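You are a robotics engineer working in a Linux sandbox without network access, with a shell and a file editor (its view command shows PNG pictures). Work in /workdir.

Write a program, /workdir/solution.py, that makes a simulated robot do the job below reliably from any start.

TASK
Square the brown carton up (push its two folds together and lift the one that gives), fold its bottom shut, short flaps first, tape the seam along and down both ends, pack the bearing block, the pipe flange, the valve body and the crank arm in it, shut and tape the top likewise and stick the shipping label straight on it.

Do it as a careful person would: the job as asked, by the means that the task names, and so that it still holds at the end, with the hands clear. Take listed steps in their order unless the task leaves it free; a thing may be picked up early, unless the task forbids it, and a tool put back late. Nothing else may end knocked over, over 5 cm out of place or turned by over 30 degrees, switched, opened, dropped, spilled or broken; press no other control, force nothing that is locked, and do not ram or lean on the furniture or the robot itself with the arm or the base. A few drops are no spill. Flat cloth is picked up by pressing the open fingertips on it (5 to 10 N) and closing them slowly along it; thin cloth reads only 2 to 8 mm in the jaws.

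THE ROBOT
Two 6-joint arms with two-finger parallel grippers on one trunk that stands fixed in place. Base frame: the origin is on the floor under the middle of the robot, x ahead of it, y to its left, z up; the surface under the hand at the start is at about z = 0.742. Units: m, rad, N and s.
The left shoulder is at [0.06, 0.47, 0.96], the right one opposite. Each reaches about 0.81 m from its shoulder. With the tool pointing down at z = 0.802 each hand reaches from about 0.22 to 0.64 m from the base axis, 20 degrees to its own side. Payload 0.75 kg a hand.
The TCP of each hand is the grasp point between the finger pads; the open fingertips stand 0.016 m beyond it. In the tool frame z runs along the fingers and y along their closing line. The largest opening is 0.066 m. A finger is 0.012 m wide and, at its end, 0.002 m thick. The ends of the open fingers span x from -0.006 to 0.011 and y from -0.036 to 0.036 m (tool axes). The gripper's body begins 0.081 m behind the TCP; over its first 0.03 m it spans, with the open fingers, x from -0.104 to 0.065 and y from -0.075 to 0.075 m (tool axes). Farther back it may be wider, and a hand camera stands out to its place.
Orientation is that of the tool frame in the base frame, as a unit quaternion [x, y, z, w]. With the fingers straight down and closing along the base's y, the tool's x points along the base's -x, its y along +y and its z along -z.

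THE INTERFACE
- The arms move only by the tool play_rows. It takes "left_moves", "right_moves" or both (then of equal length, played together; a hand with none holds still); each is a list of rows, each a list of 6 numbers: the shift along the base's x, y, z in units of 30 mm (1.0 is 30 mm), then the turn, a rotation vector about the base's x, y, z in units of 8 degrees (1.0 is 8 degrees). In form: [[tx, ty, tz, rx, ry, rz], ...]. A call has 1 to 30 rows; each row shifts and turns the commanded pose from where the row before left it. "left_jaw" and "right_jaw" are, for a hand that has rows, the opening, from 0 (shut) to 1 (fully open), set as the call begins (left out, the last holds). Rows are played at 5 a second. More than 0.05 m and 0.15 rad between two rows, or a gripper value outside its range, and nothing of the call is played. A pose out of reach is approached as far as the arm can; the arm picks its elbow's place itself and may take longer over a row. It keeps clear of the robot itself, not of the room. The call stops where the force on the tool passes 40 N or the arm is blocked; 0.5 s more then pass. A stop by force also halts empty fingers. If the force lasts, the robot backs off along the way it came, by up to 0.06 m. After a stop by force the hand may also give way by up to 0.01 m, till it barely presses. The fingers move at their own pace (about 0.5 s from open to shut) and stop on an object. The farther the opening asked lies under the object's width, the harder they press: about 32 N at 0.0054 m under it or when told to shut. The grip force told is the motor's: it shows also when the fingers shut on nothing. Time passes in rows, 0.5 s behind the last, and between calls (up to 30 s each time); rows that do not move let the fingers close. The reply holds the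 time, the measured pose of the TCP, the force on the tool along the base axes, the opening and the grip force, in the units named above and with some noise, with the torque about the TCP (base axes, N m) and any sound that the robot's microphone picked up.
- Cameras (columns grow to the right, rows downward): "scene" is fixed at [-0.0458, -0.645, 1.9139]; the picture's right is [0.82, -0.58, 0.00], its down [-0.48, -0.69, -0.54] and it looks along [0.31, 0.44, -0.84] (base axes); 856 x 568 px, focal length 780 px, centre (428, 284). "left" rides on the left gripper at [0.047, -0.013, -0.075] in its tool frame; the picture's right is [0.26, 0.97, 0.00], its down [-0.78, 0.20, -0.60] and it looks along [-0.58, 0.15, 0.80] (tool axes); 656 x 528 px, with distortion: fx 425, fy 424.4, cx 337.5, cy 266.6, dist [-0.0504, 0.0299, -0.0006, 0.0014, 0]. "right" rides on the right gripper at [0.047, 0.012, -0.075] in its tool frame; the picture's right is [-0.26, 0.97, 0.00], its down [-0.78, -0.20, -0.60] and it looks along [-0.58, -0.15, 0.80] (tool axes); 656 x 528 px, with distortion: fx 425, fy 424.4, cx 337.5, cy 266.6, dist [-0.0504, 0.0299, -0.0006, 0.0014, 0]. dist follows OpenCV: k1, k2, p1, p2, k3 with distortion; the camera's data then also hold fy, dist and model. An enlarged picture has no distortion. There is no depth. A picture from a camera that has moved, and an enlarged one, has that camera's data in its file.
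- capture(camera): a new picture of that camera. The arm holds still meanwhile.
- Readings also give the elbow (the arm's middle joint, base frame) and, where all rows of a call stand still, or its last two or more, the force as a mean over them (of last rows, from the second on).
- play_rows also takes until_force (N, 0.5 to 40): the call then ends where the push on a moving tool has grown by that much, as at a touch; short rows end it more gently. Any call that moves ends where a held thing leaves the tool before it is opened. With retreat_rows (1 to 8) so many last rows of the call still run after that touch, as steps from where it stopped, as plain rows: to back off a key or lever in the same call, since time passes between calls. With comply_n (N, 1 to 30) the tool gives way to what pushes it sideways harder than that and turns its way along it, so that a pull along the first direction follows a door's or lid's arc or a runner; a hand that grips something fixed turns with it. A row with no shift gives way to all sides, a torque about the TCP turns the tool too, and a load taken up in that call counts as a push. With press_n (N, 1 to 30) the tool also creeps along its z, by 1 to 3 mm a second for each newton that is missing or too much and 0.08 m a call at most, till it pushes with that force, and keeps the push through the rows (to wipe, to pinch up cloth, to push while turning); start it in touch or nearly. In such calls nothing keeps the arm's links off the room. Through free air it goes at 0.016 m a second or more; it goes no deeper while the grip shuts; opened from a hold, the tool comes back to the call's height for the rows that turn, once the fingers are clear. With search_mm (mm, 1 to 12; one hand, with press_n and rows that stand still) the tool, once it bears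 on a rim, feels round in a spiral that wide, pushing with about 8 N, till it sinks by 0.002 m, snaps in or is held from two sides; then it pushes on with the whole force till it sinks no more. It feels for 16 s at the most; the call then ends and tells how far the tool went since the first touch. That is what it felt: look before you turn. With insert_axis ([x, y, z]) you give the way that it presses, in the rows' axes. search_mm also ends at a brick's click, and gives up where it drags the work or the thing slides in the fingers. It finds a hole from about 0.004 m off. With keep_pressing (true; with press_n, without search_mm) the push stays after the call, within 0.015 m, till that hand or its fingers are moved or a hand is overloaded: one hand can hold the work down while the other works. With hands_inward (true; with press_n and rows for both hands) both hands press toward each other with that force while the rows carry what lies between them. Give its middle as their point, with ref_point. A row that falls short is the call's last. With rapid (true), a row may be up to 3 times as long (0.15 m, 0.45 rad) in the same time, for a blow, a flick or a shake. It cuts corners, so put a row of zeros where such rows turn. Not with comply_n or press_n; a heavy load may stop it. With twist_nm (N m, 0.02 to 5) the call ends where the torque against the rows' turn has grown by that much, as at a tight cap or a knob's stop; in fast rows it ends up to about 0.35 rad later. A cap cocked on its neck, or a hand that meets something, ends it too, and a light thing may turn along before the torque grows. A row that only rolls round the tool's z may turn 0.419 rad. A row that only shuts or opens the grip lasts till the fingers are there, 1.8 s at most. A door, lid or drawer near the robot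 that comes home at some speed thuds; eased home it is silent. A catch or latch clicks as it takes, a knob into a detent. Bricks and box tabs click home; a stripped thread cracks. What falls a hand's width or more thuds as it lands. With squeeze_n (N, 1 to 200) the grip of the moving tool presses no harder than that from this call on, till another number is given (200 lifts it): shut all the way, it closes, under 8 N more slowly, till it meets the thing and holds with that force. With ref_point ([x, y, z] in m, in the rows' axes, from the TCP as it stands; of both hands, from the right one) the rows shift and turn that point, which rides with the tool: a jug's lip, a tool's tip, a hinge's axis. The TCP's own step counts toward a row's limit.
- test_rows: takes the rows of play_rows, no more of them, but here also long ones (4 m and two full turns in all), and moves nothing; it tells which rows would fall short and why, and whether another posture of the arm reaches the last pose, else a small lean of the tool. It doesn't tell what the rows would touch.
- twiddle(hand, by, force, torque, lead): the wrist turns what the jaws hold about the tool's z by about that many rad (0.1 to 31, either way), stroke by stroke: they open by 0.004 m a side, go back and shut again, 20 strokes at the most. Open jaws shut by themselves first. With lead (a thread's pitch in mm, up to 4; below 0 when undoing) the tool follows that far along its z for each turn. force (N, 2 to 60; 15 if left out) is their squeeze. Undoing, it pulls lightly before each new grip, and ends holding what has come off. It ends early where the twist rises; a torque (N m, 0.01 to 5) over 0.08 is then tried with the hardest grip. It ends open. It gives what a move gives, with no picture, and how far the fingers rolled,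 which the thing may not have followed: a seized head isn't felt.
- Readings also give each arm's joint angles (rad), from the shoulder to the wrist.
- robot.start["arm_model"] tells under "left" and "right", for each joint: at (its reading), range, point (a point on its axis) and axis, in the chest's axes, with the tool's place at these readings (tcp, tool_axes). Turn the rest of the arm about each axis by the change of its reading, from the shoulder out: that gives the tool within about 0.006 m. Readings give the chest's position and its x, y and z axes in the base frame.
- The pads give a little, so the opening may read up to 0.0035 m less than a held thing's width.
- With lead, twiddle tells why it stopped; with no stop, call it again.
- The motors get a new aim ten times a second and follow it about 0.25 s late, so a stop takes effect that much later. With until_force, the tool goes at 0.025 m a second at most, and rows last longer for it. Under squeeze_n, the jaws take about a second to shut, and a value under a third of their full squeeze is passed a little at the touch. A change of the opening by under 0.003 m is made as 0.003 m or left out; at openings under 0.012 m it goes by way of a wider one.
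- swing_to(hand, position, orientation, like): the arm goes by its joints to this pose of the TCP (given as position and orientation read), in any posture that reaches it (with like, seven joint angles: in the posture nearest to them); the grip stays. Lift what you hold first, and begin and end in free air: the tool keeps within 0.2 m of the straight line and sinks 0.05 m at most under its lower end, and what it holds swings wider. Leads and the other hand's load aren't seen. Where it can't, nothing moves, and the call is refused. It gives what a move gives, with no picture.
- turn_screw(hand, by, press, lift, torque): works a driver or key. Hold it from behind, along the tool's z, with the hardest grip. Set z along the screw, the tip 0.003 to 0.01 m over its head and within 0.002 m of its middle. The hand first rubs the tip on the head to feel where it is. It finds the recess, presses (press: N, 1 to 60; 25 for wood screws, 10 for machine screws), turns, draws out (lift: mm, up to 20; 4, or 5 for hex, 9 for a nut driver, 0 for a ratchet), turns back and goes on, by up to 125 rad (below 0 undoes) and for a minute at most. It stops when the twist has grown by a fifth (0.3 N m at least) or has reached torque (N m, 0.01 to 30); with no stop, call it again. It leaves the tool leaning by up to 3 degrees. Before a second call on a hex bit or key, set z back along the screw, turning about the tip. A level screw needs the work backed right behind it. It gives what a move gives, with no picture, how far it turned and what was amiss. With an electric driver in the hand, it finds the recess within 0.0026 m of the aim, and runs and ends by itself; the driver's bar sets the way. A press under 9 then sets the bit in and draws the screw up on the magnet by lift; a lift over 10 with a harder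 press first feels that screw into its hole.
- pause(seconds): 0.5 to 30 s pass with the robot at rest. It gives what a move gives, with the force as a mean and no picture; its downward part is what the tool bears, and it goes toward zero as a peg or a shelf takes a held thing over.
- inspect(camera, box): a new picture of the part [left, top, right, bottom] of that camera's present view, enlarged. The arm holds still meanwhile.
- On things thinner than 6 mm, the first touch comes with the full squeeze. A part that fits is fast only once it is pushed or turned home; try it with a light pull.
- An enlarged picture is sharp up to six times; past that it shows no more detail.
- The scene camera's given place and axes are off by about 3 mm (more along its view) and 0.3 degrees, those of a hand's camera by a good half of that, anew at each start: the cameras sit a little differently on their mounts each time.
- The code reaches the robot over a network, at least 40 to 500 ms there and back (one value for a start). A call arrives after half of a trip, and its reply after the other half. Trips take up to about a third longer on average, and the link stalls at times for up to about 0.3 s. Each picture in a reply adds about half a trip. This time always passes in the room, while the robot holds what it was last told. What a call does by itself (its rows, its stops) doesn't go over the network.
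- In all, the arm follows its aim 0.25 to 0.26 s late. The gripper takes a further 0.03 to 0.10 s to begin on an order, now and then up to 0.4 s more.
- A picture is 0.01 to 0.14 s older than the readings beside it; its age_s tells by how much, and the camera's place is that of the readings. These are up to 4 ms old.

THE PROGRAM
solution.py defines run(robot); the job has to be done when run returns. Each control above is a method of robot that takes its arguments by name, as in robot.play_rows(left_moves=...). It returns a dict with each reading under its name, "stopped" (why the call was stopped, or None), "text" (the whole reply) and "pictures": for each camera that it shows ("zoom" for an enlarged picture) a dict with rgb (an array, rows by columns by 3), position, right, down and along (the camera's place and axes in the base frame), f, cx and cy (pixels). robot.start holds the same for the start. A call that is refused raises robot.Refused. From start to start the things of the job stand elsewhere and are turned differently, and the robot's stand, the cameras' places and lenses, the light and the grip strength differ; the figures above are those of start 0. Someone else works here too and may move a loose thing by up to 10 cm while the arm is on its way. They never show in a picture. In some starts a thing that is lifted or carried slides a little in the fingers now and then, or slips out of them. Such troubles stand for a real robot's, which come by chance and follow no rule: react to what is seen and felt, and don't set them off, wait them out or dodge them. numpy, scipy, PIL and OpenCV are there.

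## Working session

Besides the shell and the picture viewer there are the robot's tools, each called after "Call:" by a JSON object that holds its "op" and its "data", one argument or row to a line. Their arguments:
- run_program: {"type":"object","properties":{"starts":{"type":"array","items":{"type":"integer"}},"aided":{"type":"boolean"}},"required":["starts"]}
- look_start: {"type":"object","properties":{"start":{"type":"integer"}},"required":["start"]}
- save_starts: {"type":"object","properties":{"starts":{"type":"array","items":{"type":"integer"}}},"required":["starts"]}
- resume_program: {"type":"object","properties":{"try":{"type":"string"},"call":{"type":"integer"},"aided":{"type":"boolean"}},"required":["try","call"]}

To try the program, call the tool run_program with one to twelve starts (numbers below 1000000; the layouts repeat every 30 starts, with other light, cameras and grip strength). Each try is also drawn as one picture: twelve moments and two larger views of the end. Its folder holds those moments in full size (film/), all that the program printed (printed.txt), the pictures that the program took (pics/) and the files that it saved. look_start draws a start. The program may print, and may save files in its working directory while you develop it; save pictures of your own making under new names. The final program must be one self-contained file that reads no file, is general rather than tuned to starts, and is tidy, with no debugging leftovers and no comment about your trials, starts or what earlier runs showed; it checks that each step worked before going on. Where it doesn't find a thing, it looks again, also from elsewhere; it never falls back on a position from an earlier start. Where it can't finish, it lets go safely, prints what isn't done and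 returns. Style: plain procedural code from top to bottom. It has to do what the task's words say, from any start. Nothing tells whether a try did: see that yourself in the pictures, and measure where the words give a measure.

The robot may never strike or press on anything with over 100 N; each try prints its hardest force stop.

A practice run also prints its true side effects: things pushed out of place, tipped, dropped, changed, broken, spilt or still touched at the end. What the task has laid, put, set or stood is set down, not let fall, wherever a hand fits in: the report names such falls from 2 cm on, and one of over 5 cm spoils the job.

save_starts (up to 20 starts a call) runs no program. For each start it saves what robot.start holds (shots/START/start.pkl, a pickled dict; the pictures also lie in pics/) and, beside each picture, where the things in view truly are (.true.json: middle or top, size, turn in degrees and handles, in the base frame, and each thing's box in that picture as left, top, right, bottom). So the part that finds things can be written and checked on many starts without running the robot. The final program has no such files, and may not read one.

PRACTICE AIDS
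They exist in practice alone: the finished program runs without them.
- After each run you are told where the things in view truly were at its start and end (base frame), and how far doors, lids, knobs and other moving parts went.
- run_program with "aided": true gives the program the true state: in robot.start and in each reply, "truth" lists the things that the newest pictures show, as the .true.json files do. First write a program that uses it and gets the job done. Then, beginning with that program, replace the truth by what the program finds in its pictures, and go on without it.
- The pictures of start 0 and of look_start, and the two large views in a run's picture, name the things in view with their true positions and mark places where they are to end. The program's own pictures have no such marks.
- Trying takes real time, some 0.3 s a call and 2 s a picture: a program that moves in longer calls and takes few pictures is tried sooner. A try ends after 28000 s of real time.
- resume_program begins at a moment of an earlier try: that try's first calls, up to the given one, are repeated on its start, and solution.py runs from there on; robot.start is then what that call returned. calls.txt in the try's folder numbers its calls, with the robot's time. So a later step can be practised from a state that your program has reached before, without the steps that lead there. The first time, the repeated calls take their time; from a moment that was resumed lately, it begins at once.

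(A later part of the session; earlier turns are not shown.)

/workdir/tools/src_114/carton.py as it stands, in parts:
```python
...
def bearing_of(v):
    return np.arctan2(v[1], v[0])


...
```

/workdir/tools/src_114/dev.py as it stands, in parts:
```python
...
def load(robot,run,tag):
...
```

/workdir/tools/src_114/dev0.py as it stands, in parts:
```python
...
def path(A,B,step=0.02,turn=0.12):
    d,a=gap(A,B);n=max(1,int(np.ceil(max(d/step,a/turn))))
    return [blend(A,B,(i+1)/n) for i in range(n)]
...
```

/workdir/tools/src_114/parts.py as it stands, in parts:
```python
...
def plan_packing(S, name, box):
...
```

Call:
{"op": "run_program", "data": {
  "starts": [95,105,114,97,107,118,115,110,94,111],
  "aided": true
}}

```text
start 95: the program ran to its end; ended at 1311 s after 872 calls; force stops 0; side effects: none; picture: runs/115_start95/film.png
truly, at the start (base frame, m): brown carton middle [0.393, 0.111, 0.744], turned -86.0 degrees; bearing block middle [0.299, 0.334, 0.754], turned -116.0 degrees; brown carton inside top [0.349, 0.108, 0.82], turned -86.0 degrees; pipe flange middle [0.313, -0.282, 0.756], turned -96.0 degrees; valve body middle [0.421, 0.488, 0.757], turned -31.0 degrees; crank arm middle [0.322, -0.432, 0.752], turned 94.0 degrees; shipping label middle [0.401, 0.351, 0.815], turned -91.0 degrees; brown carton back bottom flap middle [0.316, -0.045, 0.753], turned to 0.0 degrees (shut 90.0, open 0.0); brown carton back wall middle [0.405, -0.038, 0.753], turned to 178.0 degrees (shut 90.0, open 0.0); brown carton front bottom flap middle [0.305, 0.104, 0.744], turned to 0.0 degrees (shut 90.0, open 0.0); label feeder middle [0.427, 0.351, 0.777], turned -91.0 degrees; brown carton left bottom flap middle [0.306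, 0.14, 0.75], turned to 0.0 degrees (shut 90.0, open 0.0); brown carton back top flap middle [0.493, -0.032, 0.753], turned to 0.0 degrees (shut 90.0, open 0.0); brown carton left wall middle [0.391, 0.146, 0.75], turned to 2.0 degrees (shut 90.0, open 0.0); brown carton left top flap middle [0.475, 0.153, 0.75], turned to 0.0 degrees (shut 90.0, open 0.0); brown carton front top flap middle [0.482, 0.118, 0.744], turned to 0.0 degrees (shut 90.0, open 0.0)
truly, at the end (base frame, m): brown carton middle [0.376, 0.03, 0.794], turned -25.0 degrees; shipping label middle [0.36, -0.007, 0.847], turned -115.0 degrees; label feeder middle [0.427, 0.351, 0.777], turned -91.0 degrees; brown carton back wall middle [0.314, -0.11, 0.794], turned to 91.2 degrees (shut 90.0, open 0.0); brown carton back top flap middle [0.33, -0.076, 0.845], turned to 89.9 degrees (shut 90.0, open 0.0); brown carton right top flap middle [0.412, -0.072, 0.841], turned to 90.0 degrees (shut 90.0, open 0.0); red tape gun middle [0.555, -0.359, 0.769], turned -7.0 degrees; brown carton right wall middle [0.447, -0.087, 0.794], turned to 88.8 degrees (shut 90.0, open 0.0); brown carton left top flap middle [0.279, -0.008, 0.841], turned to 90.0 degrees (shut 90.0, open 0.0); brown carton front top flap middle [0.36, -0.004, 0.845], turned to 90.3 degrees (shut 90.0, open 0.0); brown carton left wall middle [0.244, 0.007, 0.794], turned to 88.8 degrees (shut 90.0, open 0.0)
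truly, parts that move: brown carton back bottom flap turns from 90 (shut) to 0 (open) degrees: 0 at the start, -1.3 to 90.5 on the way, 90 at the end; brown carton back wall turns from 90 (shut) to 0 (open) degrees: 178 at the start, 45 to 178 on the way, 91.2 at the end; brown carton front bottom flap turns from 90 (shut) to 0 (open) degrees: 0 at the start, -2.3 to 90.4 on the way, 90 at the end; brown carton left bottom flap turns from 90 (shut) to 0 (open) degrees: 0 at the start, 0 to 151.4 on the way, 89.7 at the end; brown carton back top flap turns from 90 (shut) to 0 (open) degrees: 0 at the start, -81.7 to 90.3 on the way, 89.9 at the end; brown carton left wall turns from 90 (shut) to 0 (open) degrees: 2 at the start, 2 to 135 on the way, 88.8 at the end; brown carton left top flap turns from 90 (shut) to 0 (open) degrees: 0 at the start, 0 to 138.6 on the way, 90 at the end; brown carton front top flap turns from 90 (shut) to 0 (open) degrees: 0 at the start, -83.2 to 90.3 on the way, 90.3 at the end

start 105: the program ran to its end; ended at 1050 s after 577 calls; force stops 4, the hardest at 47 N; side effects: none; picture: runs/115_start105/film.png
truly, at the start (base frame, m): brown carton middle [0.404, -0.089, 0.744], turned -55.0 degrees; bearing block middle [0.323, 0.258, 0.754], turned 107.0 degrees; brown carton inside top [0.367, -0.114, 0.82], turned -55.0 degrees; pipe flange middle [0.304, -0.331, 0.756], turned 169.0 degrees; crank arm middle [0.332, -0.436, 0.752], turned 93.0 degrees; shipping label middle [0.405, 0.26, 0.815], turned -92.0 degrees; brown carton left top flap middle [0.453, -0.011, 0.75], turned to 0.0 degrees (shut 90.0, open 0.0); brown carton left wall middle [0.383, -0.06, 0.75], turned to 2.0 degrees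 (shut 90.0, open 0.0); label feeder middle [0.431, 0.259, 0.777], turned -92.0 degrees; brown carton left bottom flap middle [0.314, -0.109, 0.75], turned to 0.0 degrees (shut 90.0, open 0.0); brown carton front bottom flap middle [0.331, -0.14, 0.744], turned to 0.0 degrees (shut 90.0, open 0.0); brown carton front top flap middle [0.476, -0.037, 0.744], turned to 0.0 degrees (shut 90.0, open 0.0); brown carton back bottom flap middle [0.418, -0.262, 0.753], turned to 0.0 degrees (shut 90.0, open 0.0); brown carton back wall middle [0.49, -0.211, 0.753], turned to 178.0 degrees (shut 90.0, open 0.0); brown carton back top flap middle [0.563, -0.16, 0.753], turned to 0.0 degrees (shut 90.0, open 0.0); red tape gun middle [0.532, -0.377, 0.769], turned 13.0 degrees
truly, at the end (base frame, m): brown carton middle [0.37, 0.058, 0.794], turned -24.0 degrees; bearing block middle [0.318, 0.257, 0.754], turned 107.0 degrees; brown carton inside top [0.338, -0.011, 0.75], turned -24.0 degrees; pipe flange middle [0.304, -0.331, 0.756], turned 169.0 degrees; valve body middle [0.486, 0.381, 0.757], turned 149.0 degrees; crank arm middle [0.332, -0.436, 0.752], turned 93.0 degrees; brown carton left top flap middle [0.254, 0.028, 0.876], turned to 24.3 degrees (shut 90.0, open 0.0); brown carton front top flap middle [0.381, 0.082, 0.873], turned to -42.7 degrees (shut 90.0, open 0.0); brown carton right top flap middle [0.443, -0.059, 0.879], turned to -0.0 degrees (shut 90.0, open 0.0); brown carton back top flap middle [0.302, -0.107, 0.874], turned to -41.4 degrees (shut 90.0, open 0.0); brown carton left wall middle [0.239, 0.033, 0.794], turned to 87.5 degrees (shut 90.0, open 0.0); brown carton back wall middle [0.312, -0.084, 0.794], turned to 92.5 degrees (shut 90.0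, open 0.0); brown carton right wall middle [0.443, -0.059, 0.794], turned to 87.5 degrees (shut 90.0, open 0.0); brown carton front bottom flap middle [0.354, 0.024, 0.744], turned to 90.2 degrees (shut 90.0, open 0.0); brown carton left bottom flap middle [0.275, 0.019, 0.748], turned to 89.9 degrees (shut 90.0, open 0.0); brown carton back bottom flap middle [0.328, -0.049, 0.744], turned to 90.0 degrees (shut 90.0, open 0.0)
truly, parts that move: brown carton left top flap turns from 90 (shut) to 0 (open) degrees: 0 at the start, 0 to 53.3 on the way, 24.3 at the end; brown carton left wall turns from 90 (shut) to 0 (open) degrees: 2 at the start, 2 to 135 on the way, 87.5 at the end; brown carton left bottom flap turns from 90 (shut) to 0 (open) degrees: 0 at the start, 0 to 150.2 on the way, 89.9 at the end; brown carton front bottom flap turns from 90 (shut) to 0 (open) degrees: 0 at the start, -4.1 to 90.3 on the way, 90.2 at the end; brown carton front top flap turns from 90 (shut) to 0 (open) degrees: 0 at the start, -83.1 to 1.4 on the way, -42.7 at the end; brown carton back bottom flap turns from 90 (shut) to 0 (open) degrees: 0 at the start, -2.2 to 90.4 on the way, 90 at the end; brown carton back wall turns from 90 (shut) to 0 (open) degrees: 178 at the start, 45 to 178 on the way, 92.5 at the end; brown carton back top flap turns from 90 (shut) to 0 (open) degrees: 0 at the start, -80.9 to 5.4 on the way, -41.4 at the end
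the arms were stopped in row 1 (left hand): the force on the tool passed its limit at 41 N (the readings are from after the stop); the commanded pose is now the measured one
the arms were stopped in row 3 (left hand): the force on the tool passed its limit at 42 N (the readings are from after the stop); the commanded pose is now the measured one
the arms were stopped in row 1 (left hand): the force on the tool passed its limit at 40 N (the readings are from after the stop); the commanded pose is now the measured one
the arms were stopped in row 1 (left hand): the force on the tool passed its limit at 47 N (the readings are from after the stop); the commanded pose is now the measured one
FAILED packed Trouble("the bearing block isn't in the carton")

start 114: the program ran to its end; ended at 1317 s after 828 calls; force stops 0; side effects: none; picture: runs/115_start114/film.png
truly, at the start (base frame, m): brown carton middle [0.43, 0.014, 0.744], turned -71.0 degrees; bearing block middle [0.391, 0.261, 0.754], turned 82.0 degrees; brown carton inside top [0.387, 0.0, 0.82], turned -71.0 degrees; pipe flange middle [0.344, -0.342, 0.756], turned -103.0 degrees; valve body middle [0.382, 0.388, 0.757], turned 70.0 degrees; crank arm middle [0.331, -0.504, 0.752], turned 26.0 degrees; shipping label middle [0.506, 0.284, 0.815], turned -91.0 degrees; brown carton back bottom flap middle [0.394, -0.156, 0.753], turned to 0.0 degrees (shut 90.0, open 0.0); brown carton front bottom flap middle [0.346, -0.014, 0.744], turned to 0.0 degrees (shut 90.0, open 0.0); brown carton left bottom flap middle [0.338, 0.02, 0.75], turned to 0.0 degrees (shut 90.0, open 0.0); brown carton left wall middle [0.418, 0.048, 0.75], turned to 2.0 degrees (shut 90.0, open 0.0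); brown carton back wall middle [0.478, -0.128, 0.753], turned to 178.0 degrees (shut 90.0, open 0.0); brown carton left top flap middle [0.499, 0.075, 0.75], turned to 0.0 degrees (shut 90.0, open 0.0); label feeder middle [0.532, 0.283, 0.777], turned -91.0 degrees; brown carton front top flap middle [0.514, 0.043, 0.744], turned to 0.0 degrees (shut 90.0, open 0.0); brown carton back top flap middle [0.562, -0.099, 0.753], turned to 0.0 degrees (shut 90.0, open 0.0)
truly, at the end (base frame, m): brown carton middle [0.434, 0.044, 0.794], turned -27.0 degrees; shipping label middle [0.421, 0.004, 0.847], turned -117.0 degrees; label feeder middle [0.532, 0.283, 0.777], turned -91.0 degrees; brown carton back wall middle [0.37, -0.096, 0.794], turned to 92.5 degrees (shut 90.0, open 0.0); brown carton back top flap middle [0.387, -0.062, 0.845], turned to 89.8 degrees (shut 90.0, open 0.0); red tape gun middle [0.568, -0.393, 0.769], turned 26.0 degrees; brown carton left top flap middle [0.337, 0.009, 0.841], turned to 89.9 degrees (shut 90.0, open 0.0); brown carton left wall middle [0.302, 0.024, 0.794], turned to 87.5 degrees (shut 90.0, open 0.0); brown carton right top flap middle [0.467, -0.061, 0.841], turned to 89.9 degrees (shut 90.0, open 0.0); brown carton front top flap middle [0.417, 0.01, 0.845], turned to 90.2 degrees (shut 90.0, open 0.0)
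truly, parts that move: brown carton back bottom flap turns from 90 (shut) to 0 (open) degrees: 0 at the start, -0.6 to 90.3 on the way, 90 at the end; brown carton front bottom flap turns from 90 (shut) to 0 (open) degrees: 0 at the start, -0.6 to 90.3 on the way, 90 at the end; brown carton left bottom flap turns from 90 (shut) to 0 (open) degrees: 0 at the start, 0 to 148.5 on the way, 89.7 at the end; brown carton left wall turns from 90 (shut) to 0 (open) degrees: 2 at the start, 2 to 135 on the way, 87.5 at the end; brown carton back wall turns from 90 (shut) to 0 (open) degrees: 178 at the start, 45 to 178 on the way, 92.5 at the end; brown carton left top flap turns from 90 (shut) to 0 (open) degrees: 0 at the start, 0 to 144.9 on the way, 89.9 at the end; brown carton front top flap turns from 90 (shut) to 0 (open) degrees: 0 at the start, -81.3 to 90.3 on the way, 90.2 at the end; brown carton back top flap turns from 90 (shut) to 0 (open) degrees: 0 at the start, -80.1 to 90.3 on the way, 89.8 at the end

start 97: the program ran to its end; ended at 1575 s after 866 calls; force stops 0; side effects: none; picture: runs/115_start97/film.png
truly, at the start (base frame, m): brown carton middle [0.488, 0.025, 0.744], turned -101.0 degrees; bearing block middle [0.414, 0.215, 0.754], turned -1.0 degrees; brown carton inside top [0.444, 0.034, 0.82], turned -101.0 degrees; pipe flange middle [0.358, -0.292, 0.757], turned 63.0 degrees; valve body middle [0.463, 0.406, 0.757], turned 124.0 degrees; crank arm middle [0.371, -0.409, 0.752], turned -62.0 degrees; shipping label middle [0.511, 0.274, 0.815], turned -88.0 degrees; brown carton back bottom flap middle [0.373, -0.106, 0.753], turned to 0.0 degrees (shut 90.0, open 0.0); label feeder middle [0.537,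 0.275, 0.777], turned -88.0 degrees; brown carton left bottom flap middle [0.411, 0.076, 0.75], turned to 0.0 degrees (shut 90.0, open 0.0); brown carton back wall middle [0.46, -0.122, 0.753], turned to 178.0 degrees (shut 90.0, open 0.0); brown carton front bottom flap middle [0.401, 0.042, 0.744], turned to 0.0 degrees (shut 90.0, open 0.0); brown carton left wall middle [0.495, 0.06, 0.75], turned to 2.0 degrees (shut 90.0, open 0.0); brown carton back top flap middle [0.548, -0.138, 0.753], turned to 0.0 degrees (shut 90.0, open 0.0); brown carton left top flap middle [0.578, 0.044, 0.75], turned to 0.0 degrees (shut 90.0, open 0.0); brown carton front top flap middle [0.575, 0.009, 0.744], turned to 0.0 degrees (shut 90.0, open 0.0)
truly, at the end (base frame, m): brown carton middle [0.446, 0.015, 0.794], turned -28.0 degrees; shipping label middle [0.43, -0.021, 0.847], turned -118.0 degrees; brown carton back wall middle [0.378, -0.123, 0.794], turned to 92.2 degrees (shut 90.0, open 0.0); label feeder middle [0.537, 0.275, 0.777], turned -88.0 degrees; brown carton back top flap middle [0.396, -0.089, 0.845], turned to 89.6 degrees (shut 90.0, open 0.0); red tape gun middle [0.578, -0.388, 0.769], turned 26.0 degrees; brown carton right top flap middle [0.476, -0.09, 0.841], turned to 90.7 degrees (shut 90.0, open 0.0); brown carton left top flap middle [0.348, -0.018, 0.841], turned to 90.0 degrees (shut 90.0, open 0.0); brown carton right wall middle [0.51, -0.107, 0.794], turned to 87.8 degrees (shut 90.0, open 0.0); brown carton front top flap middle [0.428, -0.019, 0.845], turned to 90.3 degrees (shut 90.0, open 0.0)
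truly, parts that move: brown carton back bottom flap turns from 90 (shut) to 0 (open) degrees: 0 at the start, -0.8 to 90.4 on the way, 90 at the end; brown carton left bottom flap turns from 90 (shut) to 0 (open) degrees: 0 at the start, 0 to 156.5 on the way, 89.7 at the end; brown carton back wall turns from 90 (shut) to 0 (open) degrees: 178 at the start, 45 to 178 on the way, 92.2 at the end; brown carton front bottom flap turns from 90 (shut) to 0 (open) degrees: 0 at the start, -0.4 to 90.4 on the way, 90 at the end; brown carton left wall turns from 90 (shut) to 0 (open) degrees: 2 at the start, 2 to 135 on the way, 87.8 at the end; brown carton back top flap turns from 90 (shut) to 0 (open) degrees: 0 at the start, -80.6 to 90.3 on the way, 89.6 at the end; brown carton left top flap turns from 90 (shut) to 0 (open) degrees: 0 at the start, 0 to 138.6 on the way, 90 at the end; brown carton front top flap turns from 90 (shut) to 0 (open) degrees: 0 at the start, -81.6 to 90.3 on the way, 90.3 at the end

start 107: the program ran to its end; ended at 1259 s after 828 calls; force stops 0; side effects: none; picture: runs/115_start107/film.png
truly, at the start (base frame, m): brown carton middle [0.419, 0.032, 0.744], turned -103.0 degrees; bearing block middle [0.315, 0.334, 0.754], turned 153.0 degrees; brown carton inside top [0.375, 0.042, 0.82], turned -103.0 degrees; pipe flange middle [0.266, -0.299, 0.756], turned -24.0 degrees; valve body middle [0.261, 0.49, 0.757], turned -125.0 degrees; crank arm middle [0.317, -0.504, 0.752], turned -24.0 degrees; shipping label middle [0.432, 0.313, 0.815], turned -79.0 degrees; label feeder middle [0.458, 0.318, 0.777], turned -79.0 degrees; brown carton back bottom flap middle [0.298, -0.094, 0.753], turned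 to 0.0 degrees (shut 90.0, open 0.0); brown carton back wall middle [0.385, -0.114, 0.753], turned to 178.0 degrees (shut 90.0, open 0.0); brown carton right bottom flap middle [0.294, -0.129, 0.746], turned to -0.0 degrees (shut 90.0, open 0.0); brown carton left bottom flap middle [0.344, 0.085, 0.75], turned to 0.0 degrees (shut 90.0, open 0.0); brown carton left wall middle [0.426, 0.066, 0.75], turned to 2.0 degrees (shut 90.0, open 0.0); brown carton back top flap middle [0.472, -0.134, 0.753], turned to 0.0 degrees (shut 90.0, open 0.0); brown carton front bottom flap middle [0.332, 0.052, 0.744], turned to 0.0 degrees (shut 90.0, open 0.0); brown carton left top flap middle [0.509, 0.047, 0.75], turned to 0.0 degrees (shut 90.0, open 0.0)
truly, at the end (base frame, m): brown carton middle [0.383, 0.038, 0.794], turned -26.0 degrees; shipping label middle [0.363, 0.0, 0.847], turned -116.0 degrees; label feeder middle [0.458, 0.318, 0.777], turned -79.0 degrees; red tape gun middle [0.498, -0.358, 0.769], turned -6.0 degrees; brown carton back wall middle [0.319, -0.102, 0.794], turned to 91.2 degrees (shut 90.0, open 0.0); brown carton back top flap middle [0.335, -0.067, 0.845], turned to 89.9 degrees (shut 90.0, open 0.0); brown carton right wall middle [0.451, -0.081, 0.794], turned to 88.8 degrees (shut 90.0, open 0.0); brown carton left top flap middle [0.285, 0.001, 0.841], turned to 90.0 degrees (shut 90.0, open 0.0); brown carton left wall middle [0.25, 0.017, 0.794], turned to 88.8 degrees (shut 90.0, open 0.0); brown carton front top flap middle [0.367, 0.004, 0.845], turned to 90.3 degrees (shut 90.0, open 0.0)
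truly, parts that move: brown carton back bottom flap turns from 90 (shut) to 0 (open) degrees: 0 at the start, 0 to 90.3 on the way, 90 at the end; brown carton back wall turns from 90 (shut) to 0 (open) degrees: 178 at the start, 45 to 178 on the way, 91.2 at the end; brown carton right bottom flap turns from 90 (shut) to 0 (open) degrees: -0 at the start, -0 to 143.5 on the way, 89.7 at the end; brown carton left bottom flap turns from 90 (shut) to 0 (open) degrees: 0 at the start, 0 to 142.8 on the way, 89.7 at the end; brown carton left wall turns from 90 (shut) to 0 (open) degrees: 2 at the start, 2 to 135 on the way, 88.8 at the end; brown carton back top flap turns from 90 (shut) to 0 (open) degrees: 0 at the start, -78.7 to 90.3 on the way, 89.9 at the end; brown carton front bottom flap turns from 90 (shut) to 0 (open) degrees: 0 at the start, 0 to 90.3 on the way, 90 at the end; brown carton left top flap turns from 90 (shut) to 0 (open) degrees: 0 at the start, 0 to 144.8 on the way, 90 at the end

start 118: the program ran to its end; ended at 1286 s after 834 calls; force stops 0; side effects: none; picture: runs/115_start118/film.png
truly, at the start (base frame, m): brown carton middle [0.498, 0.044, 0.744], turned -88.0 degrees; bearing block middle [0.404, 0.466, 0.754], turned -52.0 degrees; brown carton inside top [0.453, 0.043, 0.82], turned -88.0 degrees; pipe flange middle [0.354, -0.27, 0.756], turned 21.0 degrees; valve body middle [0.386, 0.313, 0.757], turned -41.0 degrees; crank arm middle [0.401, -0.471, 0.752], turned 84.0 degrees; shipping label middle [0.544, 0.333, 0.815], turned -95.0 degrees; brown carton left bottom flap middle [0.412, 0.076, 0.75], turned to 0.0 degrees (shut 90.0, open 0.0); brown carton front bottom flap middle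 [0.409, 0.041, 0.744], turned to 0.0 degrees (shut 90.0, open 0.0); brown carton left wall middle [0.497, 0.08, 0.75], turned to 2.0 degrees (shut 90.0, open 0.0); brown carton back bottom flap middle [0.414, -0.109, 0.753], turned to 0.0 degrees (shut 90.0, open 0.0); label feeder middle [0.57, 0.331, 0.777], turned -95.0 degrees; brown carton right bottom flap middle [0.42, -0.144, 0.746], turned to -0.0 degrees (shut 90.0, open 0.0); brown carton left top flap middle [0.581, 0.083, 0.75], turned to 0.0 degrees (shut 90.0, open 0.0); brown carton back wall middle [0.503, -0.105, 0.753], turned to 178.0 degrees (shut 90.0, open 0.0); brown carton right wall middle [0.505, -0.141, 0.746], turned to 2.0 degrees (shut 90.0, open 0.0)
truly, at the end (base frame, m): brown carton middle [0.436, 0.049, 0.794], turned -23.0 degrees; shipping label middle [0.424, 0.01, 0.847], turned -113.0 degrees; label feeder middle [0.57, 0.331, 0.777], turned -95.0 degrees; brown carton back wall middle [0.383, -0.095, 0.794], turned to 92.5 degrees (shut 90.0, open 0.0); brown carton back top flap middle [0.397, -0.06, 0.845], turned to 89.7 degrees (shut 90.0, open 0.0); red tape gun middle [0.593, -0.358, 0.769], turned -8.0 degrees; brown carton left top flap middle [0.342, 0.006, 0.841], turned to 90.0 degrees (shut 90.0, open 0.0); brown carton left wall middle [0.306, 0.019, 0.794], turned to 87.5 degrees (shut 90.0, open 0.0); brown carton right top flap middle [0.477, -0.053, 0.841], turned to 90.0 degrees (shut 90.0, open 0.0); brown carton front top flap middle [0.421, 0.014, 0.845], turned to 90.3 degrees (shut 90.0, open 0.0)
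truly, parts that move: brown carton left bottom flap turns from 90 (shut) to 0 (open) degrees: 0 at the start, 0 to 143.1 on the way, 89.7 at the end; brown carton front bottom flap turns from 90 (shut) to 0 (open) degrees: 0 at the start, -1.2 to 90.3 on the way, 90 at the end; brown carton left wall turns from 90 (shut) to 0 (open) degrees: 2 at the start, 2 to 135 on the way, 87.5 at the end; brown carton back bottom flap turns from 90 (shut) to 0 (open) degrees: 0 at the start, -1.5 to 90.3 on the way, 90 at the end; brown carton right bottom flap turns from 90 (shut) to 0 (open) degrees: -0 at the start, -0 to 147.9 on the way, 89.7 at the end; brown carton left top flap turns from 90 (shut) to 0 (open) degrees: 0 at the start, 0 to 144.4 on the way, 90 at the end; brown carton back wall turns from 90 (shut) to 0 (open) degrees: 178 at the start, 45 to 178 on the way, 92.5 at the end; brown carton right wall turns from 90 (shut) to 0 (open) degrees: 2 at the start, 2 to 135 on the way, 87.5 at the end

start 115: the program ran to its end; ended at 1295 s after 849 calls; force stops 0; side effects: none; picture: runs/115_start115/film.png
truly, at the start (base frame, m): brown carton middle [0.479, 0.001, 0.744], turned -112.0 degrees; bearing block middle [0.445, 0.236, 0.754], turned 96.0 degrees; brown carton inside top [0.437, 0.018, 0.82], turned -112.0 degrees; pipe flange middle [0.337, -0.276, 0.757], turned -30.0 degrees; valve body middle [0.386, 0.436, 0.757], turned 145.0 degrees; crank arm middle [0.349, -0.431, 0.752], turned -71.0 degrees; shipping label middle [0.58, 0.254, 0.815], turned -91.0 degrees; brown carton back bottom flap middle [0.341, -0.105, 0.753], turned to 0.0 degrees (shut 90.0, open 0.0); brown carton right bottom flap middle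 [0.332, -0.139, 0.746], turned to -0.0 degrees (shut 90.0, open 0.0); brown carton back wall middle [0.423, -0.138, 0.753], turned to 178.0 degrees (shut 90.0, open 0.0); brown carton right wall middle [0.41, -0.171, 0.746], turned to 2.0 degrees (shut 90.0, open 0.0); label feeder middle [0.606, 0.253, 0.777], turned -91.0 degrees; brown carton back top flap middle [0.506, -0.171, 0.753], turned to 0.0 degrees (shut 90.0, open 0.0); brown carton right top flap middle [0.489, -0.202, 0.746], turned to -0.0 degrees (shut 90.0, open 0.0); brown carton front bottom flap middle [0.396, 0.034, 0.744], turned to 0.0 degrees (shut 90.0, open 0.0); brown carton left bottom flap middle [0.413, 0.065, 0.75], turned to 0.0 degrees (shut 90.0, open 0.0)
truly, at the end (base frame, m): brown carton middle [0.439, 0.066, 0.794], turned -22.0 degrees; shipping label middle [0.426, 0.025, 0.847], turned -112.0 degrees; red tape gun middle [0.57, -0.38, 0.769], turned 27.0 degrees; brown carton back wall middle [0.382, -0.077, 0.794], turned to 90.1 degrees (shut 90.0, open 0.0); brown carton back top flap middle [0.397, -0.042, 0.845], turned to 89.9 degrees (shut 90.0, open 0.0); brown carton left top flap middle [0.342, 0.022, 0.841], turned to 90.0 degrees (shut 90.0, open 0.0); brown carton left wall middle [0.307, 0.036, 0.794], turned to 89.9 degrees (shut 90.0, open 0.0); brown carton front top flap middle [0.425, 0.03, 0.845], turned to 90.3 degrees (shut 90.0, open 0.0); label feeder middle [0.606, 0.253, 0.777], turned -91.0 degrees
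truly, parts that move: brown carton back bottom flap turns from 90 (shut) to 0 (open) degrees: 0 at the start, -3 to 90.3 on the way, 90 at the end; brown carton right bottom flap turns from 90 (shut) to 0 (open) degrees: -0 at the start, -0 to 156.7 on the way, 89.7 at the end; brown carton back wall turns from 90 (shut) to 0 (open) degrees: 178 at the start, 45 to 178 on the way, 90.1 at the end; brown carton right wall turns from 90 (shut) to 0 (open) degrees: 2 at the start, 2 to 135 on the way, 89.9 at the end; brown carton back top flap turns from 90 (shut) to 0 (open) degrees: 0 at the start, -80 to 90.3 on the way, 89.9 at the end; brown carton right top flap turns from 90 (shut) to 0 (open) degrees: -0 at the start, -0 to 140.2 on the way, 90 at the end; brown carton front bottom flap turns from 90 (shut) to 0 (open) degrees: 0 at the start, -2.2 to 90.3 on the way, 90 at the end; brown carton left bottom flap turns from 90 (shut) to 0 (open) degrees: 0 at the start, 0 to 142 on the way, 89.7 at the end

start 110: the program ran to its end; ended at 1411 s after 966 calls; force stops 1, the hardest at 40 N; side effects: none; picture: runs/115_start110/film.png
truly, at the start (base frame, m): brown carton middle [0.418, -0.029, 0.744], turned -77.0 degrees; bearing block middle [0.353, 0.447, 0.754], turned -34.0 degrees; brown carton inside top [0.374, -0.039, 0.82], turned -77.0 degrees; pipe flange middle [0.312, -0.287, 0.756], turned -103.0 degrees; valve body middle [0.343, 0.334, 0.757], turned -145.0 degrees; crank arm middle [0.416, -0.499, 0.752], turned 175.0 degrees; shipping label middle [0.538, 0.314, 0.815], turned -102.0 degrees; brown carton left bottom flap middle [0.327, -0.014, 0.75], turned to 0.0 degrees (shut 90.0, open 0.0); brown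 carton left wall middle [0.41, 0.006, 0.75], turned to 2.0 degrees (shut 90.0, open 0.0); brown carton back bottom flap middle [0.365, -0.195, 0.753], turned to 0.0 degrees (shut 90.0, open 0.0); brown carton front bottom flap middle [0.331, -0.049, 0.744], turned to 0.0 degrees (shut 90.0, open 0.0); brown carton left top flap middle [0.492, 0.025, 0.75], turned to 0.0 degrees (shut 90.0, open 0.0); brown carton back wall middle [0.452, -0.175, 0.753], turned to 178.0 degrees (shut 90.0, open 0.0); brown carton front top flap middle [0.504, -0.008, 0.744], turned to 0.0 degrees (shut 90.0, open 0.0); brown carton back top flap middle [0.538, -0.154, 0.753], turned to 0.0 degrees (shut 90.0, open 0.0); label feeder middle [0.564, 0.309, 0.777], turned -102.0 degrees
truly, at the end (base frame, m): brown carton middle [0.397, 0.038, 0.794], turned -24.0 degrees; shipping label middle [0.379, 0.001, 0.847], turned -114.0 degrees; brown carton back wall middle [0.336, -0.103, 0.794], turned to 90.9 degrees (shut 90.0, open 0.0); brown carton back top flap middle [0.352, -0.068, 0.845], turned to 89.6 degrees (shut 90.0, open 0.0); label feeder middle [0.564, 0.309, 0.777], turned -102.0 degrees; red tape gun middle [0.569, -0.371, 0.769], turned -5.0 degrees; brown carton right top flap middle [0.434, -0.063, 0.841], turned to 90.0 degrees (shut 90.0, open 0.0); brown carton left top flap middle [0.299, -0.002, 0.841], turned to 90.0 degrees (shut 90.0, open 0.0); brown carton right wall middle [0.469, -0.078, 0.794], turned to 89.1 degrees (shut 90.0, open 0.0); brown carton left wall middle [0.264, 0.014, 0.794], turned to 89.1 degrees (shut 90.0, open 0.0); brown carton front top flap middle [0.381, 0.004, 0.845], turned to 90.3 degrees (shut 90.0, open 0.0)
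truly, parts that move: brown carton left bottom flap turns from 90 (shut) to 0 (open) degrees: 0 at the start, 0 to 144.1 on the way, 89.7 at the end; brown carton left wall turns from 90 (shut) to 0 (open) degrees: 2 at the start, 2 to 135 on the way, 89.1 at the end; brown carton back bottom flap turns from 90 (shut) to 0 (open) degrees: 0 at the start, -0.9 to 90.3 on the way, 90 at the end; brown carton front bottom flap turns from 90 (shut) to 0 (open) degrees: 0 at the start, 0 to 90.3 on the way, 90 at the end; brown carton left top flap turns from 90 (shut) to 0 (open) degrees: 0 at the start, 0 to 138.6 on the way, 90 at the end; brown carton back wall turns from 90 (shut) to 0 (open) degrees: 178 at the start, 45 to 178 on the way, 90.9 at the end; brown carton front top flap turns from 90 (shut) to 0 (open) degrees: 0 at the start, -85.3 to 90.3 on the way, 90.3 at the end; brown carton back top flap turns from 90 (shut) to 0 (open) degrees: 0 at the start, -81 to 90.3 on the way, 89.6 at the end
the arms were stopped in row 10 (right hand): the held thing left the tool; the commanded pose is now the measured one
the arms were stopped in row 1 (right hand): the force on the tool passed its limit at 40 N (the readings are from after the stop); the commanded pose is now the measured one
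the arms were stopped in row 3 (right hand): the held thing left the tool; the commanded pose is now the measured one

start 94: the program ran to its end; ended at 1447 s after 804 calls; force stops 0; side effects: none; picture: runs/115_start94/film.png
truly, at the start (base frame, m): brown carton middle [0.369, 0.056, 0.744], turned -82.0 degrees; bearing block middle [0.286, 0.263, 0.754], turned 142.0 degrees; brown carton inside top [0.325, 0.051, 0.82], turned -82.0 degrees; pipe flange middle [0.251, -0.331, 0.756], turned -84.0 degrees; valve body middle [0.288, 0.428, 0.757], turned 72.0 degrees; crank arm middle [0.245, -0.459, 0.752], turned 70.0 degrees; shipping label middle [0.469, 0.303, 0.815], turned -69.0 degrees; brown carton back bottom flap middle [0.301, -0.104, 0.753], turned to 0.0 degrees (shut 90.0, open 0.0); brown carton back wall middle [0.389, -0.092, 0.753], turned to 178.0 degrees (shut 90.0, open 0.0); brown carton left wall middle [0.365, 0.091, 0.75], turned to 2.0 degrees (shut 90.0, open 0.0); brown carton left bottom flap middle [0.28, 0.08, 0.75], turned to 0.0 degrees (shut 90.0, open 0.0); brown carton back top flap middle [0.477, -0.08, 0.753], turned to 0.0 degrees (shut 90.0, open 0.0); brown carton front bottom flap middle [0.281, 0.045, 0.744], turned to 0.0 degrees (shut 90.0, open 0.0); brown carton left top flap middle [0.449, 0.103, 0.75], turned to 0.0 degrees (shut 90.0, open 0.0); brown carton front top flap middle [0.457, 0.068, 0.744], turned to 0.0 degrees (shut 90.0, open 0.0); label feeder middle [0.493, 0.312, 0.777], turned -69.0 degrees
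truly, at the end (base frame, m): brown carton middle [0.381, 0.047, 0.794], turned -27.0 degrees; shipping label middle [0.367, 0.01, 0.847], turned -117.0 degrees; red tape gun middle [0.463, -0.364, 0.769], turned 29.0 degrees; label feeder middle [0.493, 0.312, 0.777], turned -69.0 degrees; brown carton back wall middle [0.315, -0.092, 0.794], turned to 91.9 degrees (shut 90.0, open 0.0); brown carton back top flap middle [0.333, -0.058, 0.845], turned to 89.6 degrees (shut 90.0, open 0.0); brown carton right top flap middle [0.413, -0.057, 0.841], turned to 90.0 degrees (shut 90.0, open 0.0); brown carton left top flap middle [0.283, 0.012, 0.841], turned to 90.0 degrees (shut 90.0, open 0.0); brown carton left wall middle [0.248, 0.028, 0.794], turned to 88.1 degrees (shut 90.0, open 0.0); brown carton front top flap middle [0.364, 0.013, 0.845], turned to 90.3 degrees (shut 90.0, open 0.0); brown carton right wall middle [0.448, -0.073, 0.794], turned to 88.1 degrees (shut 90.0, open 0.0)
truly, parts that move: brown carton back bottom flap turns from 90 (shut) to 0 (open) degrees: 0 at the start, -1.3 to 90.4 on the way, 90 at the end; brown carton back wall turns from 90 (shut) to 0 (open) degrees: 178 at the start, 45 to 178 on the way, 91.9 at the end; brown carton left wall turns from 90 (shut) to 0 (open) degrees: 2 at the start, 2 to 135 on the way, 88.1 at the end; brown carton left bottom flap turns from 90 (shut) to 0 (open) degrees: 0 at the start, 0 to 144.6 on the way, 89.7 at the end; brown carton back top flap turns from 90 (shut) to 0 (open) degrees: 0 at the start, -80.7 to 90.3 on the way, 89.6 at the end; brown carton front bottom flap turns from 90 (shut) to 0 (open) degrees: 0 at the start, -11.5 to 90.3 on the way, 90 at the end; brown carton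 left top flap turns from 90 (shut) to 0 (open) degrees: 0 at the start, 0 to 144.2 on the way, 90 at the end; brown carton front top flap turns from 90 (shut) to 0 (open) degrees: 0 at the start, -82.4 to 90.3 on the way, 90.3 at the end

start 111: the program ran to its end; ended at 1290 s after 876 calls; force stops 0; side effects: none; picture: runs/115_start111/film.png
truly, at the start (base frame, m): brown carton middle [0.503, 0.02, 0.744], turned -105.0 degrees; bearing block middle [0.384, 0.289, 0.754], turned -172.0 degrees; brown carton inside top [0.46, 0.032, 0.82], turned -105.0 degrees; pipe flange middle [0.362, -0.301, 0.756], turned -126.0 degrees; valve body middle [0.484, 0.417, 0.757], turned 72.0 degrees; crank arm middle [0.373, -0.415, 0.752], turned -101.0 degrees; shipping label middle [0.496, 0.261, 0.815], turned -78.0 degrees; brown carton back bottom flap middle [0.378, -0.102, 0.753], turned to 0.0 degrees (shut 90.0, open 0.0); brown carton back wall middle [0.464, -0.124, 0.753], turned to 178.0 degrees (shut 90.0, open 0.0); brown carton front bottom flap middle [0.417, 0.043, 0.744], turned to 0.0 degrees (shut 90.0, open 0.0); brown carton left bottom flap middle [0.43, 0.076, 0.75], turned to 0.0 degrees (shut 90.0, open 0.0); brown carton back top flap middle [0.55, -0.147, 0.753], turned to 0.0 degrees (shut 90.0, open 0.0); brown carton left wall middle [0.512, 0.054, 0.75], turned to 2.0 degrees (shut 90.0, open 0.0); label feeder middle [0.522, 0.267, 0.777], turned -78.0 degrees; brown carton front top flap middle [0.588, -0.003, 0.744], turned to 0.0 degrees (shut 90.0, open 0.0); brown carton left top flap middle [0.594, 0.032, 0.75], turned to 0.0 degrees (shut 90.0, open 0.0)
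truly, at the end (base frame, m): brown carton middle [0.426, 0.058, 0.794], turned -22.0 degrees; shipping label middle [0.414, 0.019, 0.847], turned -111.0 degrees; label feeder middle [0.522, 0.267, 0.777], turned -78.0 degrees; brown carton back wall middle [0.37, -0.085, 0.794], turned to 90.2 degrees (shut 90.0, open 0.0); brown carton back top flap middle [0.384, -0.049, 0.845], turned to 89.8 degrees (shut 90.0, open 0.0); brown carton left top flap middle [0.329, 0.014, 0.841], turned to 89.9 degrees (shut 90.0, open 0.0); red tape gun middle [0.603, -0.42, 0.769], turned -11.0 degrees; brown carton left wall middle [0.294, 0.027, 0.794], turned to 89.8 degrees (shut 90.0, open 0.0); brown carton front top flap middle [0.412, 0.023, 0.845], turned to 90.2 degrees (shut 90.0, open 0.0); brown carton right top flap middle [0.466, -0.04, 0.841], turned to 89.9 degrees (shut 90.0, open 0.0)
truly, parts that move: brown carton back bottom flap turns from 90 (shut) to 0 (open) degrees: 0 at the start, -1.5 to 90.3 on the way, 90 at the end; brown carton back wall turns from 90 (shut) to 0 (open) degrees: 178 at the start, 45 to 178 on the way, 90.2 at the end; brown carton front bottom flap turns from 90 (shut) to 0 (open) degrees: 0 at the start, -4.7 to 90.3 on the way, 90 at the end; brown carton left bottom flap turns from 90 (shut) to 0 (open) degrees: 0 at the start, 0 to 149.1 on the way, 89.7 at the end; brown carton back top flap turns from 90 (shut) to 0 (open) degrees: 0 at the start, -79.8 to 90.3 on the way, 89.8 at the end; brown carton left wall turns from 90 (shut) to 0 (open) degrees: 2 at the start, 2 to 135 on the way, 89.8 at the end; brown carton front top flap turns from 90 (shut) to 0 (open) degrees: 0 at the start, -86 to 90.3 on the way, 90.2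 at the end; brown carton left top flap turns from 90 (shut) to 0 (open) degrees: 0 at the start, 0 to 140.5 on the way, 89.9 at the end
```

```bash
cd /workdir; cat tools/lg.sh; for s in 95 105 114 97 107 118 115 110 94 111; do echo "--- $s: $(grep -c '!!' runs/115_start$s/log.txt) troubles; $(grep -c '^carton is' runs/115_start$s/log.txt) looks; $(grep '^label off' runs/115_start$s/log.txt)"; done; sed -n '/== saved open/,$p' runs/115_start105/log.txt | cut -c1-330 | head -50
```

```text
#!/bin/bash
# usage: lg.sh run [from-tag] [exclude regex] : the log without the chatty lines
d=/workdir/runs/$1; [ -z "$1" ] && d=$(ls -d /workdir/runs/* | tail -1); echo $d
if [ -n "$2" ]; then sed -n "/== saved $2 /,\$p" $d/log.txt; else cat $d/log.txt; fi | grep -v "^odd stops so\|^glide\|^bear\|^spot\|^r \|^sweep\|^cpu\|^lower\|^span${3:+\\|$3}" | cut -c1-${W:-230} | tail -${N:-150}
--- 95: 0 troubles; 21 looks; label off [-0.0012, 0.0008, -0.0043]
--- 105: 5 troubles; 16 looks; 
--- 114: 0 troubles; 20 looks; label off [0.002, -0.0002, 0.0027]
--- 97: 0 troubles; 21 looks; label off [-0.0005, 0.0041, -0.0012]
--- 107: 0 troubles; 19 looks; label off [-0.0007, -0.0009, -0.0085]
--- 118: 0 troubles; 19 looks; label off [0.0001, 0.0001, -0.0033]
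--- 115: 0 troubles; 21 looks; label off [0.0024, -0.0002, -0.008]
--- 110: 3 troubles; 21 looks; label off [-0.001, -0.0002, -0.0081]
--- 94: 0 troubles; 19 looks; label off [0.0009, 0.0018, -0.0018]
--- 111: 0 troubles; 21 looks; label off [0.0027, 0.0006, 0.0016]
== saved open call 438 t 797.5
cpu 1.5
spot bearing block [0.3255, 0.2596, 1.8206] 0.9321 1.0
climbed -0.5169
pack plan bearing block [90.0, 5.2292] [-0.0422, -0.024] [181.7425, -16.4864, 4.9916] [0.014, -0.1862, 3.3091, 3.7695, 3.6252, -0.3056] [1.9785, 1.9243] [-0.2032, 3.4898, -0.4782, -0.301]
still there bearing block 0.5464 [0.0001, 0.0301]
odd stops so far: 1, the hardest at 41 N
odd stopped in row 1 (left hand): the force on the tool passed its limit at 41 N (the readings are from after the stop); the commanded pose is now the measured one
stopped stopped in row 1 (left hand): the force on the tool passed its limit a [['left', [0.3267, 0.2569, 0.7596], [0.3666, 2.4718, -8.5797], [41.3103, 20.1108, 125.7069, -7.7922, 33.0024, -118.3731], [1.0, -1.1, 3.1]]]
STOP [0.387, 0.052, 0.794] -25.0 90 ftf=-43 ktf=-42 lw=87
!! trouble the arms were stopped in row 1 (left hand): the force on the tool passed its limit at 41 N (the readings are from after the stop); the commanded pose is now the measured one
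odd stops so far: 1, the hardest at 41 N
odd stops so far: 1, the hardest at 41 N
anchor left [1.0, 0.0, -1.0, 0.0, 0.0, 0.0] None
anchor right [-0.0, 0.0, -1.0, 0.0, 0.0, 0.0] None
odd stops so far: 1, the hardest at 41 N
shares [0.84]
carton is upright [0.3567, -0.0186] [65.1, 92.1, -41.9, 1.0, -43.4, 2.6] 0.84
odd stops so far: 1, the hardest at 41 N
over [-0.0582, 0.0419, 0.3421]
spot bearing block [0.4227, -0.0666, -1.9601] 0.2752 0.0
odd stops so far: 1, the hardest at 41 N
over [-0.0896, -0.005, 0.3434]
spot bearing block [0.3687, -0.0006, -1.9601] 0.285 0.0
odd stops so far: 1, the hardest at 41 N
over [-0.025, 0.0697, 0.3367]
spot bearing block [0.3747, 0.0034, -1.9601] 0.2826 0.0
odd stops so far: 1, the hardest at 41 N
odd stops so far: 1, the hardest at 41 N
spot bearing block [0.3259, 0.2591, 1.8206] 0.9299 1.0
climbed -1.0085
pack plan bearing block [90.0, -3.6147] [-0.0472, -0.0251] [-4.3644, -7.1705, 8.8261] [0.527, 0.0517, 2.7587, 3.4266, 3.907, 1.154] [1.9764, 0.9526] [-0.9393, 2.753, -0.9391, 0.3342]
odd stops so far: 1, the hardest at 41 N
odd stops so far: 1, the hardest at 41 N
odd stops so far: 1, the hardest at 41 N
odd stops so far: 1, the hardest at 41 N
odd stops so far: 1, the hardest at 41 N
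still there bearing block 0.4235 [0.0004, 0.0022]
odd stops so far: 2, the hardest at 42 N
odd stopped in row 3 (left hand): the force on the tool passed its limit at 42 N (the readings are from after the stop); the commanded pose is now the measured one
stopped stopped in row 3 (left hand): the force on the tool passed its limit a [['left', [0.3231, 0.2521, 0.7638], [4.0738, 6.9048, -12.8296], [37.185, 21.0848, 121.9827, 6.4744, 39.5914, -136.9942], [-3.4, -0.3, 3.5]]]
STOP [0.387, 0.052, 0.794] -25.0 90 ftf=-43 ktf=-42 lw=87
!! trouble the arms were stopped in row 3 (left hand): the force on the tool passed its limit at 42 N (the readings are from after the stop); the commanded pose is now the measured one
odd stops so far: 2, the hardest at 42 N
odd stops so far: 2, the hardest at 42 N
anchor left [-0.0, -0.0, 0.0, -0.0, 0.0, 0.0] None
anchor right [-0.0, 0.0, -2.0, 0.0, -0.0, -0.0] None
odd stops so far: 2, the hardest at 42 N
shares [0.86]
carton is upright [0.3568, -0.0187] [65.1, 92.2, -41.9, 1.0, -43.2, 2.6] 0.86
```

```bash
cd /workdir && ls runs/115_start105/s_* && python3 tools/mont.py /tmp/m.png 3 0.5 runs/115_start105/s_001* runs/115_start105/s_002* runs/115_start105/s_005* && cat > /tmp/p.py <<'EOF'
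import sys; sys.path[:0]=['/workdir/src','/workdir/tools']
from main import *
from dev import *
import parts
S=load(None,'115_start105','open')
name='bearing block'
print({n:(np.round(T[:2,3],3),round(bearing_of(T[:3,0])/DEG)) for n,T in S['things'].items()})
def fake(starts,spread,*ratings,**k):
    rows=[]
    for x in starts:
        rows.append((min(np.min(r(x)) for r in ratings),np.round(x[[0,1,4]]/DEG),[np.round(r(x),1) for r in ratings[1:]]))
    for r in rows: print(np.round(r[0],1),*r[1:])
    return starts[0]
parts.climb=fake
parts.plan_packing(S,name,S['box'])
EOF
python3 /tmp/p.py
```

```text
runs/115_start105/s_001_STOP.png
runs/115_start105/s_002_STOP.png
runs/115_start105/s_003_STOP.png
runs/115_start105/s_004_STOP.png
runs/115_start105/s_005_FAILED.png
{'bearing block': (array([0.325, 0.258]), 107), 'valve body': (array([0.489, 0.379]), -32), 'pipe flange': (array([ 0.301, -0.329]), -11), 'crank arm': (array([ 0.328, -0.435]), 93), 'tape gun': (array([ 0.521, -0.361]), 28), 'label': (array([0.405, 0.26 ]), -2)}
-1.7 [0. 0. 0.] [array([1.7, 2.2]), array([-0.4,  2.7, -1.7,  0.8])]
-2.9 [  0. -14.   0.] [array([1.1, 2.2]), array([-2.9,  2.7, -2.4,  0.8])]
-1.7 [ 0. 14.  0.] [array([1.5, 0.4]), array([-1.1,  2.7, -1.7,  0.8])]
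-2.5 [90.  0.  0.] [array([2. , 2.2]), array([-2.5,  2.7, -0.7,  0.1])]
-3.6 [ 90. -14.   0.] [array([1.9, 1. ]), array([-3.6,  2.7, -1.9,  1.1])]
-5.1 [90. 14.  0.] [array([2. , 2.2]), array([-5.1,  2.7, -0.5, -1. ])]
-3.8 [180.   0.   0.] [array([2. , 1.7]), array([-3.8,  2.7, -2.3,  0.8])]
-4.0 [180. -14.   0.] [array([1.6, 0.7]), array([-4. ,  2.7, -1.7,  0.8])]
-3.1 [180.  14.   0.] [array([2. , 2.2]), array([-2.7,  2.7, -3.1,  0.8])]
-2.4 [270.   0.   0.] [array([2. , 2.2]), array([-2.4,  2.7, -0.7, -0.3])]
-2.4 [270. -14.   0.] [array([2. , 2.2]), array([-2.4,  2.7, -1.2, -0.9])]
-5.2 [270.  14.   0.] [array([2. , 0.8]), array([-5.2,  2.7, -2.9,  1.2])]
-3.8 [  0.   0. 180.] [array([1.7, 1.7]), array([-3.8,  2.7, -1.7,  0.8])]
-4.0 [  0. -14. 180.] [array([1.1, 0.7]), array([-4. ,  2.7, -2.4,  0.8])]
-2.7 [  0.  14. 180.] [array([1.5, 2.2]), array([-2.7,  2.7, -1.7,  0.8])]
-2.4 [ 90.   0. 180.] [array([2. , 2.2]), array([-2.4,  2.7, -0.7,  0.1])]
-2.4 [ 90. -14. 180.] [array([1.9, 2.2]), array([-2.4,  2.7, -1.9,  1.1])]
-5.4 [ 90.  14. 180.] [array([2. , 0.9]), array([-5.4,  2.7, -0.5, -1. ])]
-2.3 [180.   0. 180.] [array([2. , 2.2]), array([-0.4,  2.7, -2.3,  0.8])]
-2.9 [180. -14. 180.] [array([1.6, 2.2]), array([-2.9,  2.7, -1.7,  0.8])]
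-3.1 [180.  14. 180.] [array([2. , 0.5]), array([-0.9,  2.7, -3.1,  0.8])]
-2.7 [270.   0. 180.] [array([2. , 2.2]), array([-2.7,  2.7, -0.7, -0.3])]
-3.4 [270. -14. 180.] [array([2. , 1.1]), array([-3.4,  2.7, -1.2, -0.9])]
-4.8 [270.  14. 180.] [array([2. , 2.2]), array([-4.8,  2.7, -2.9,  1.2])]
```

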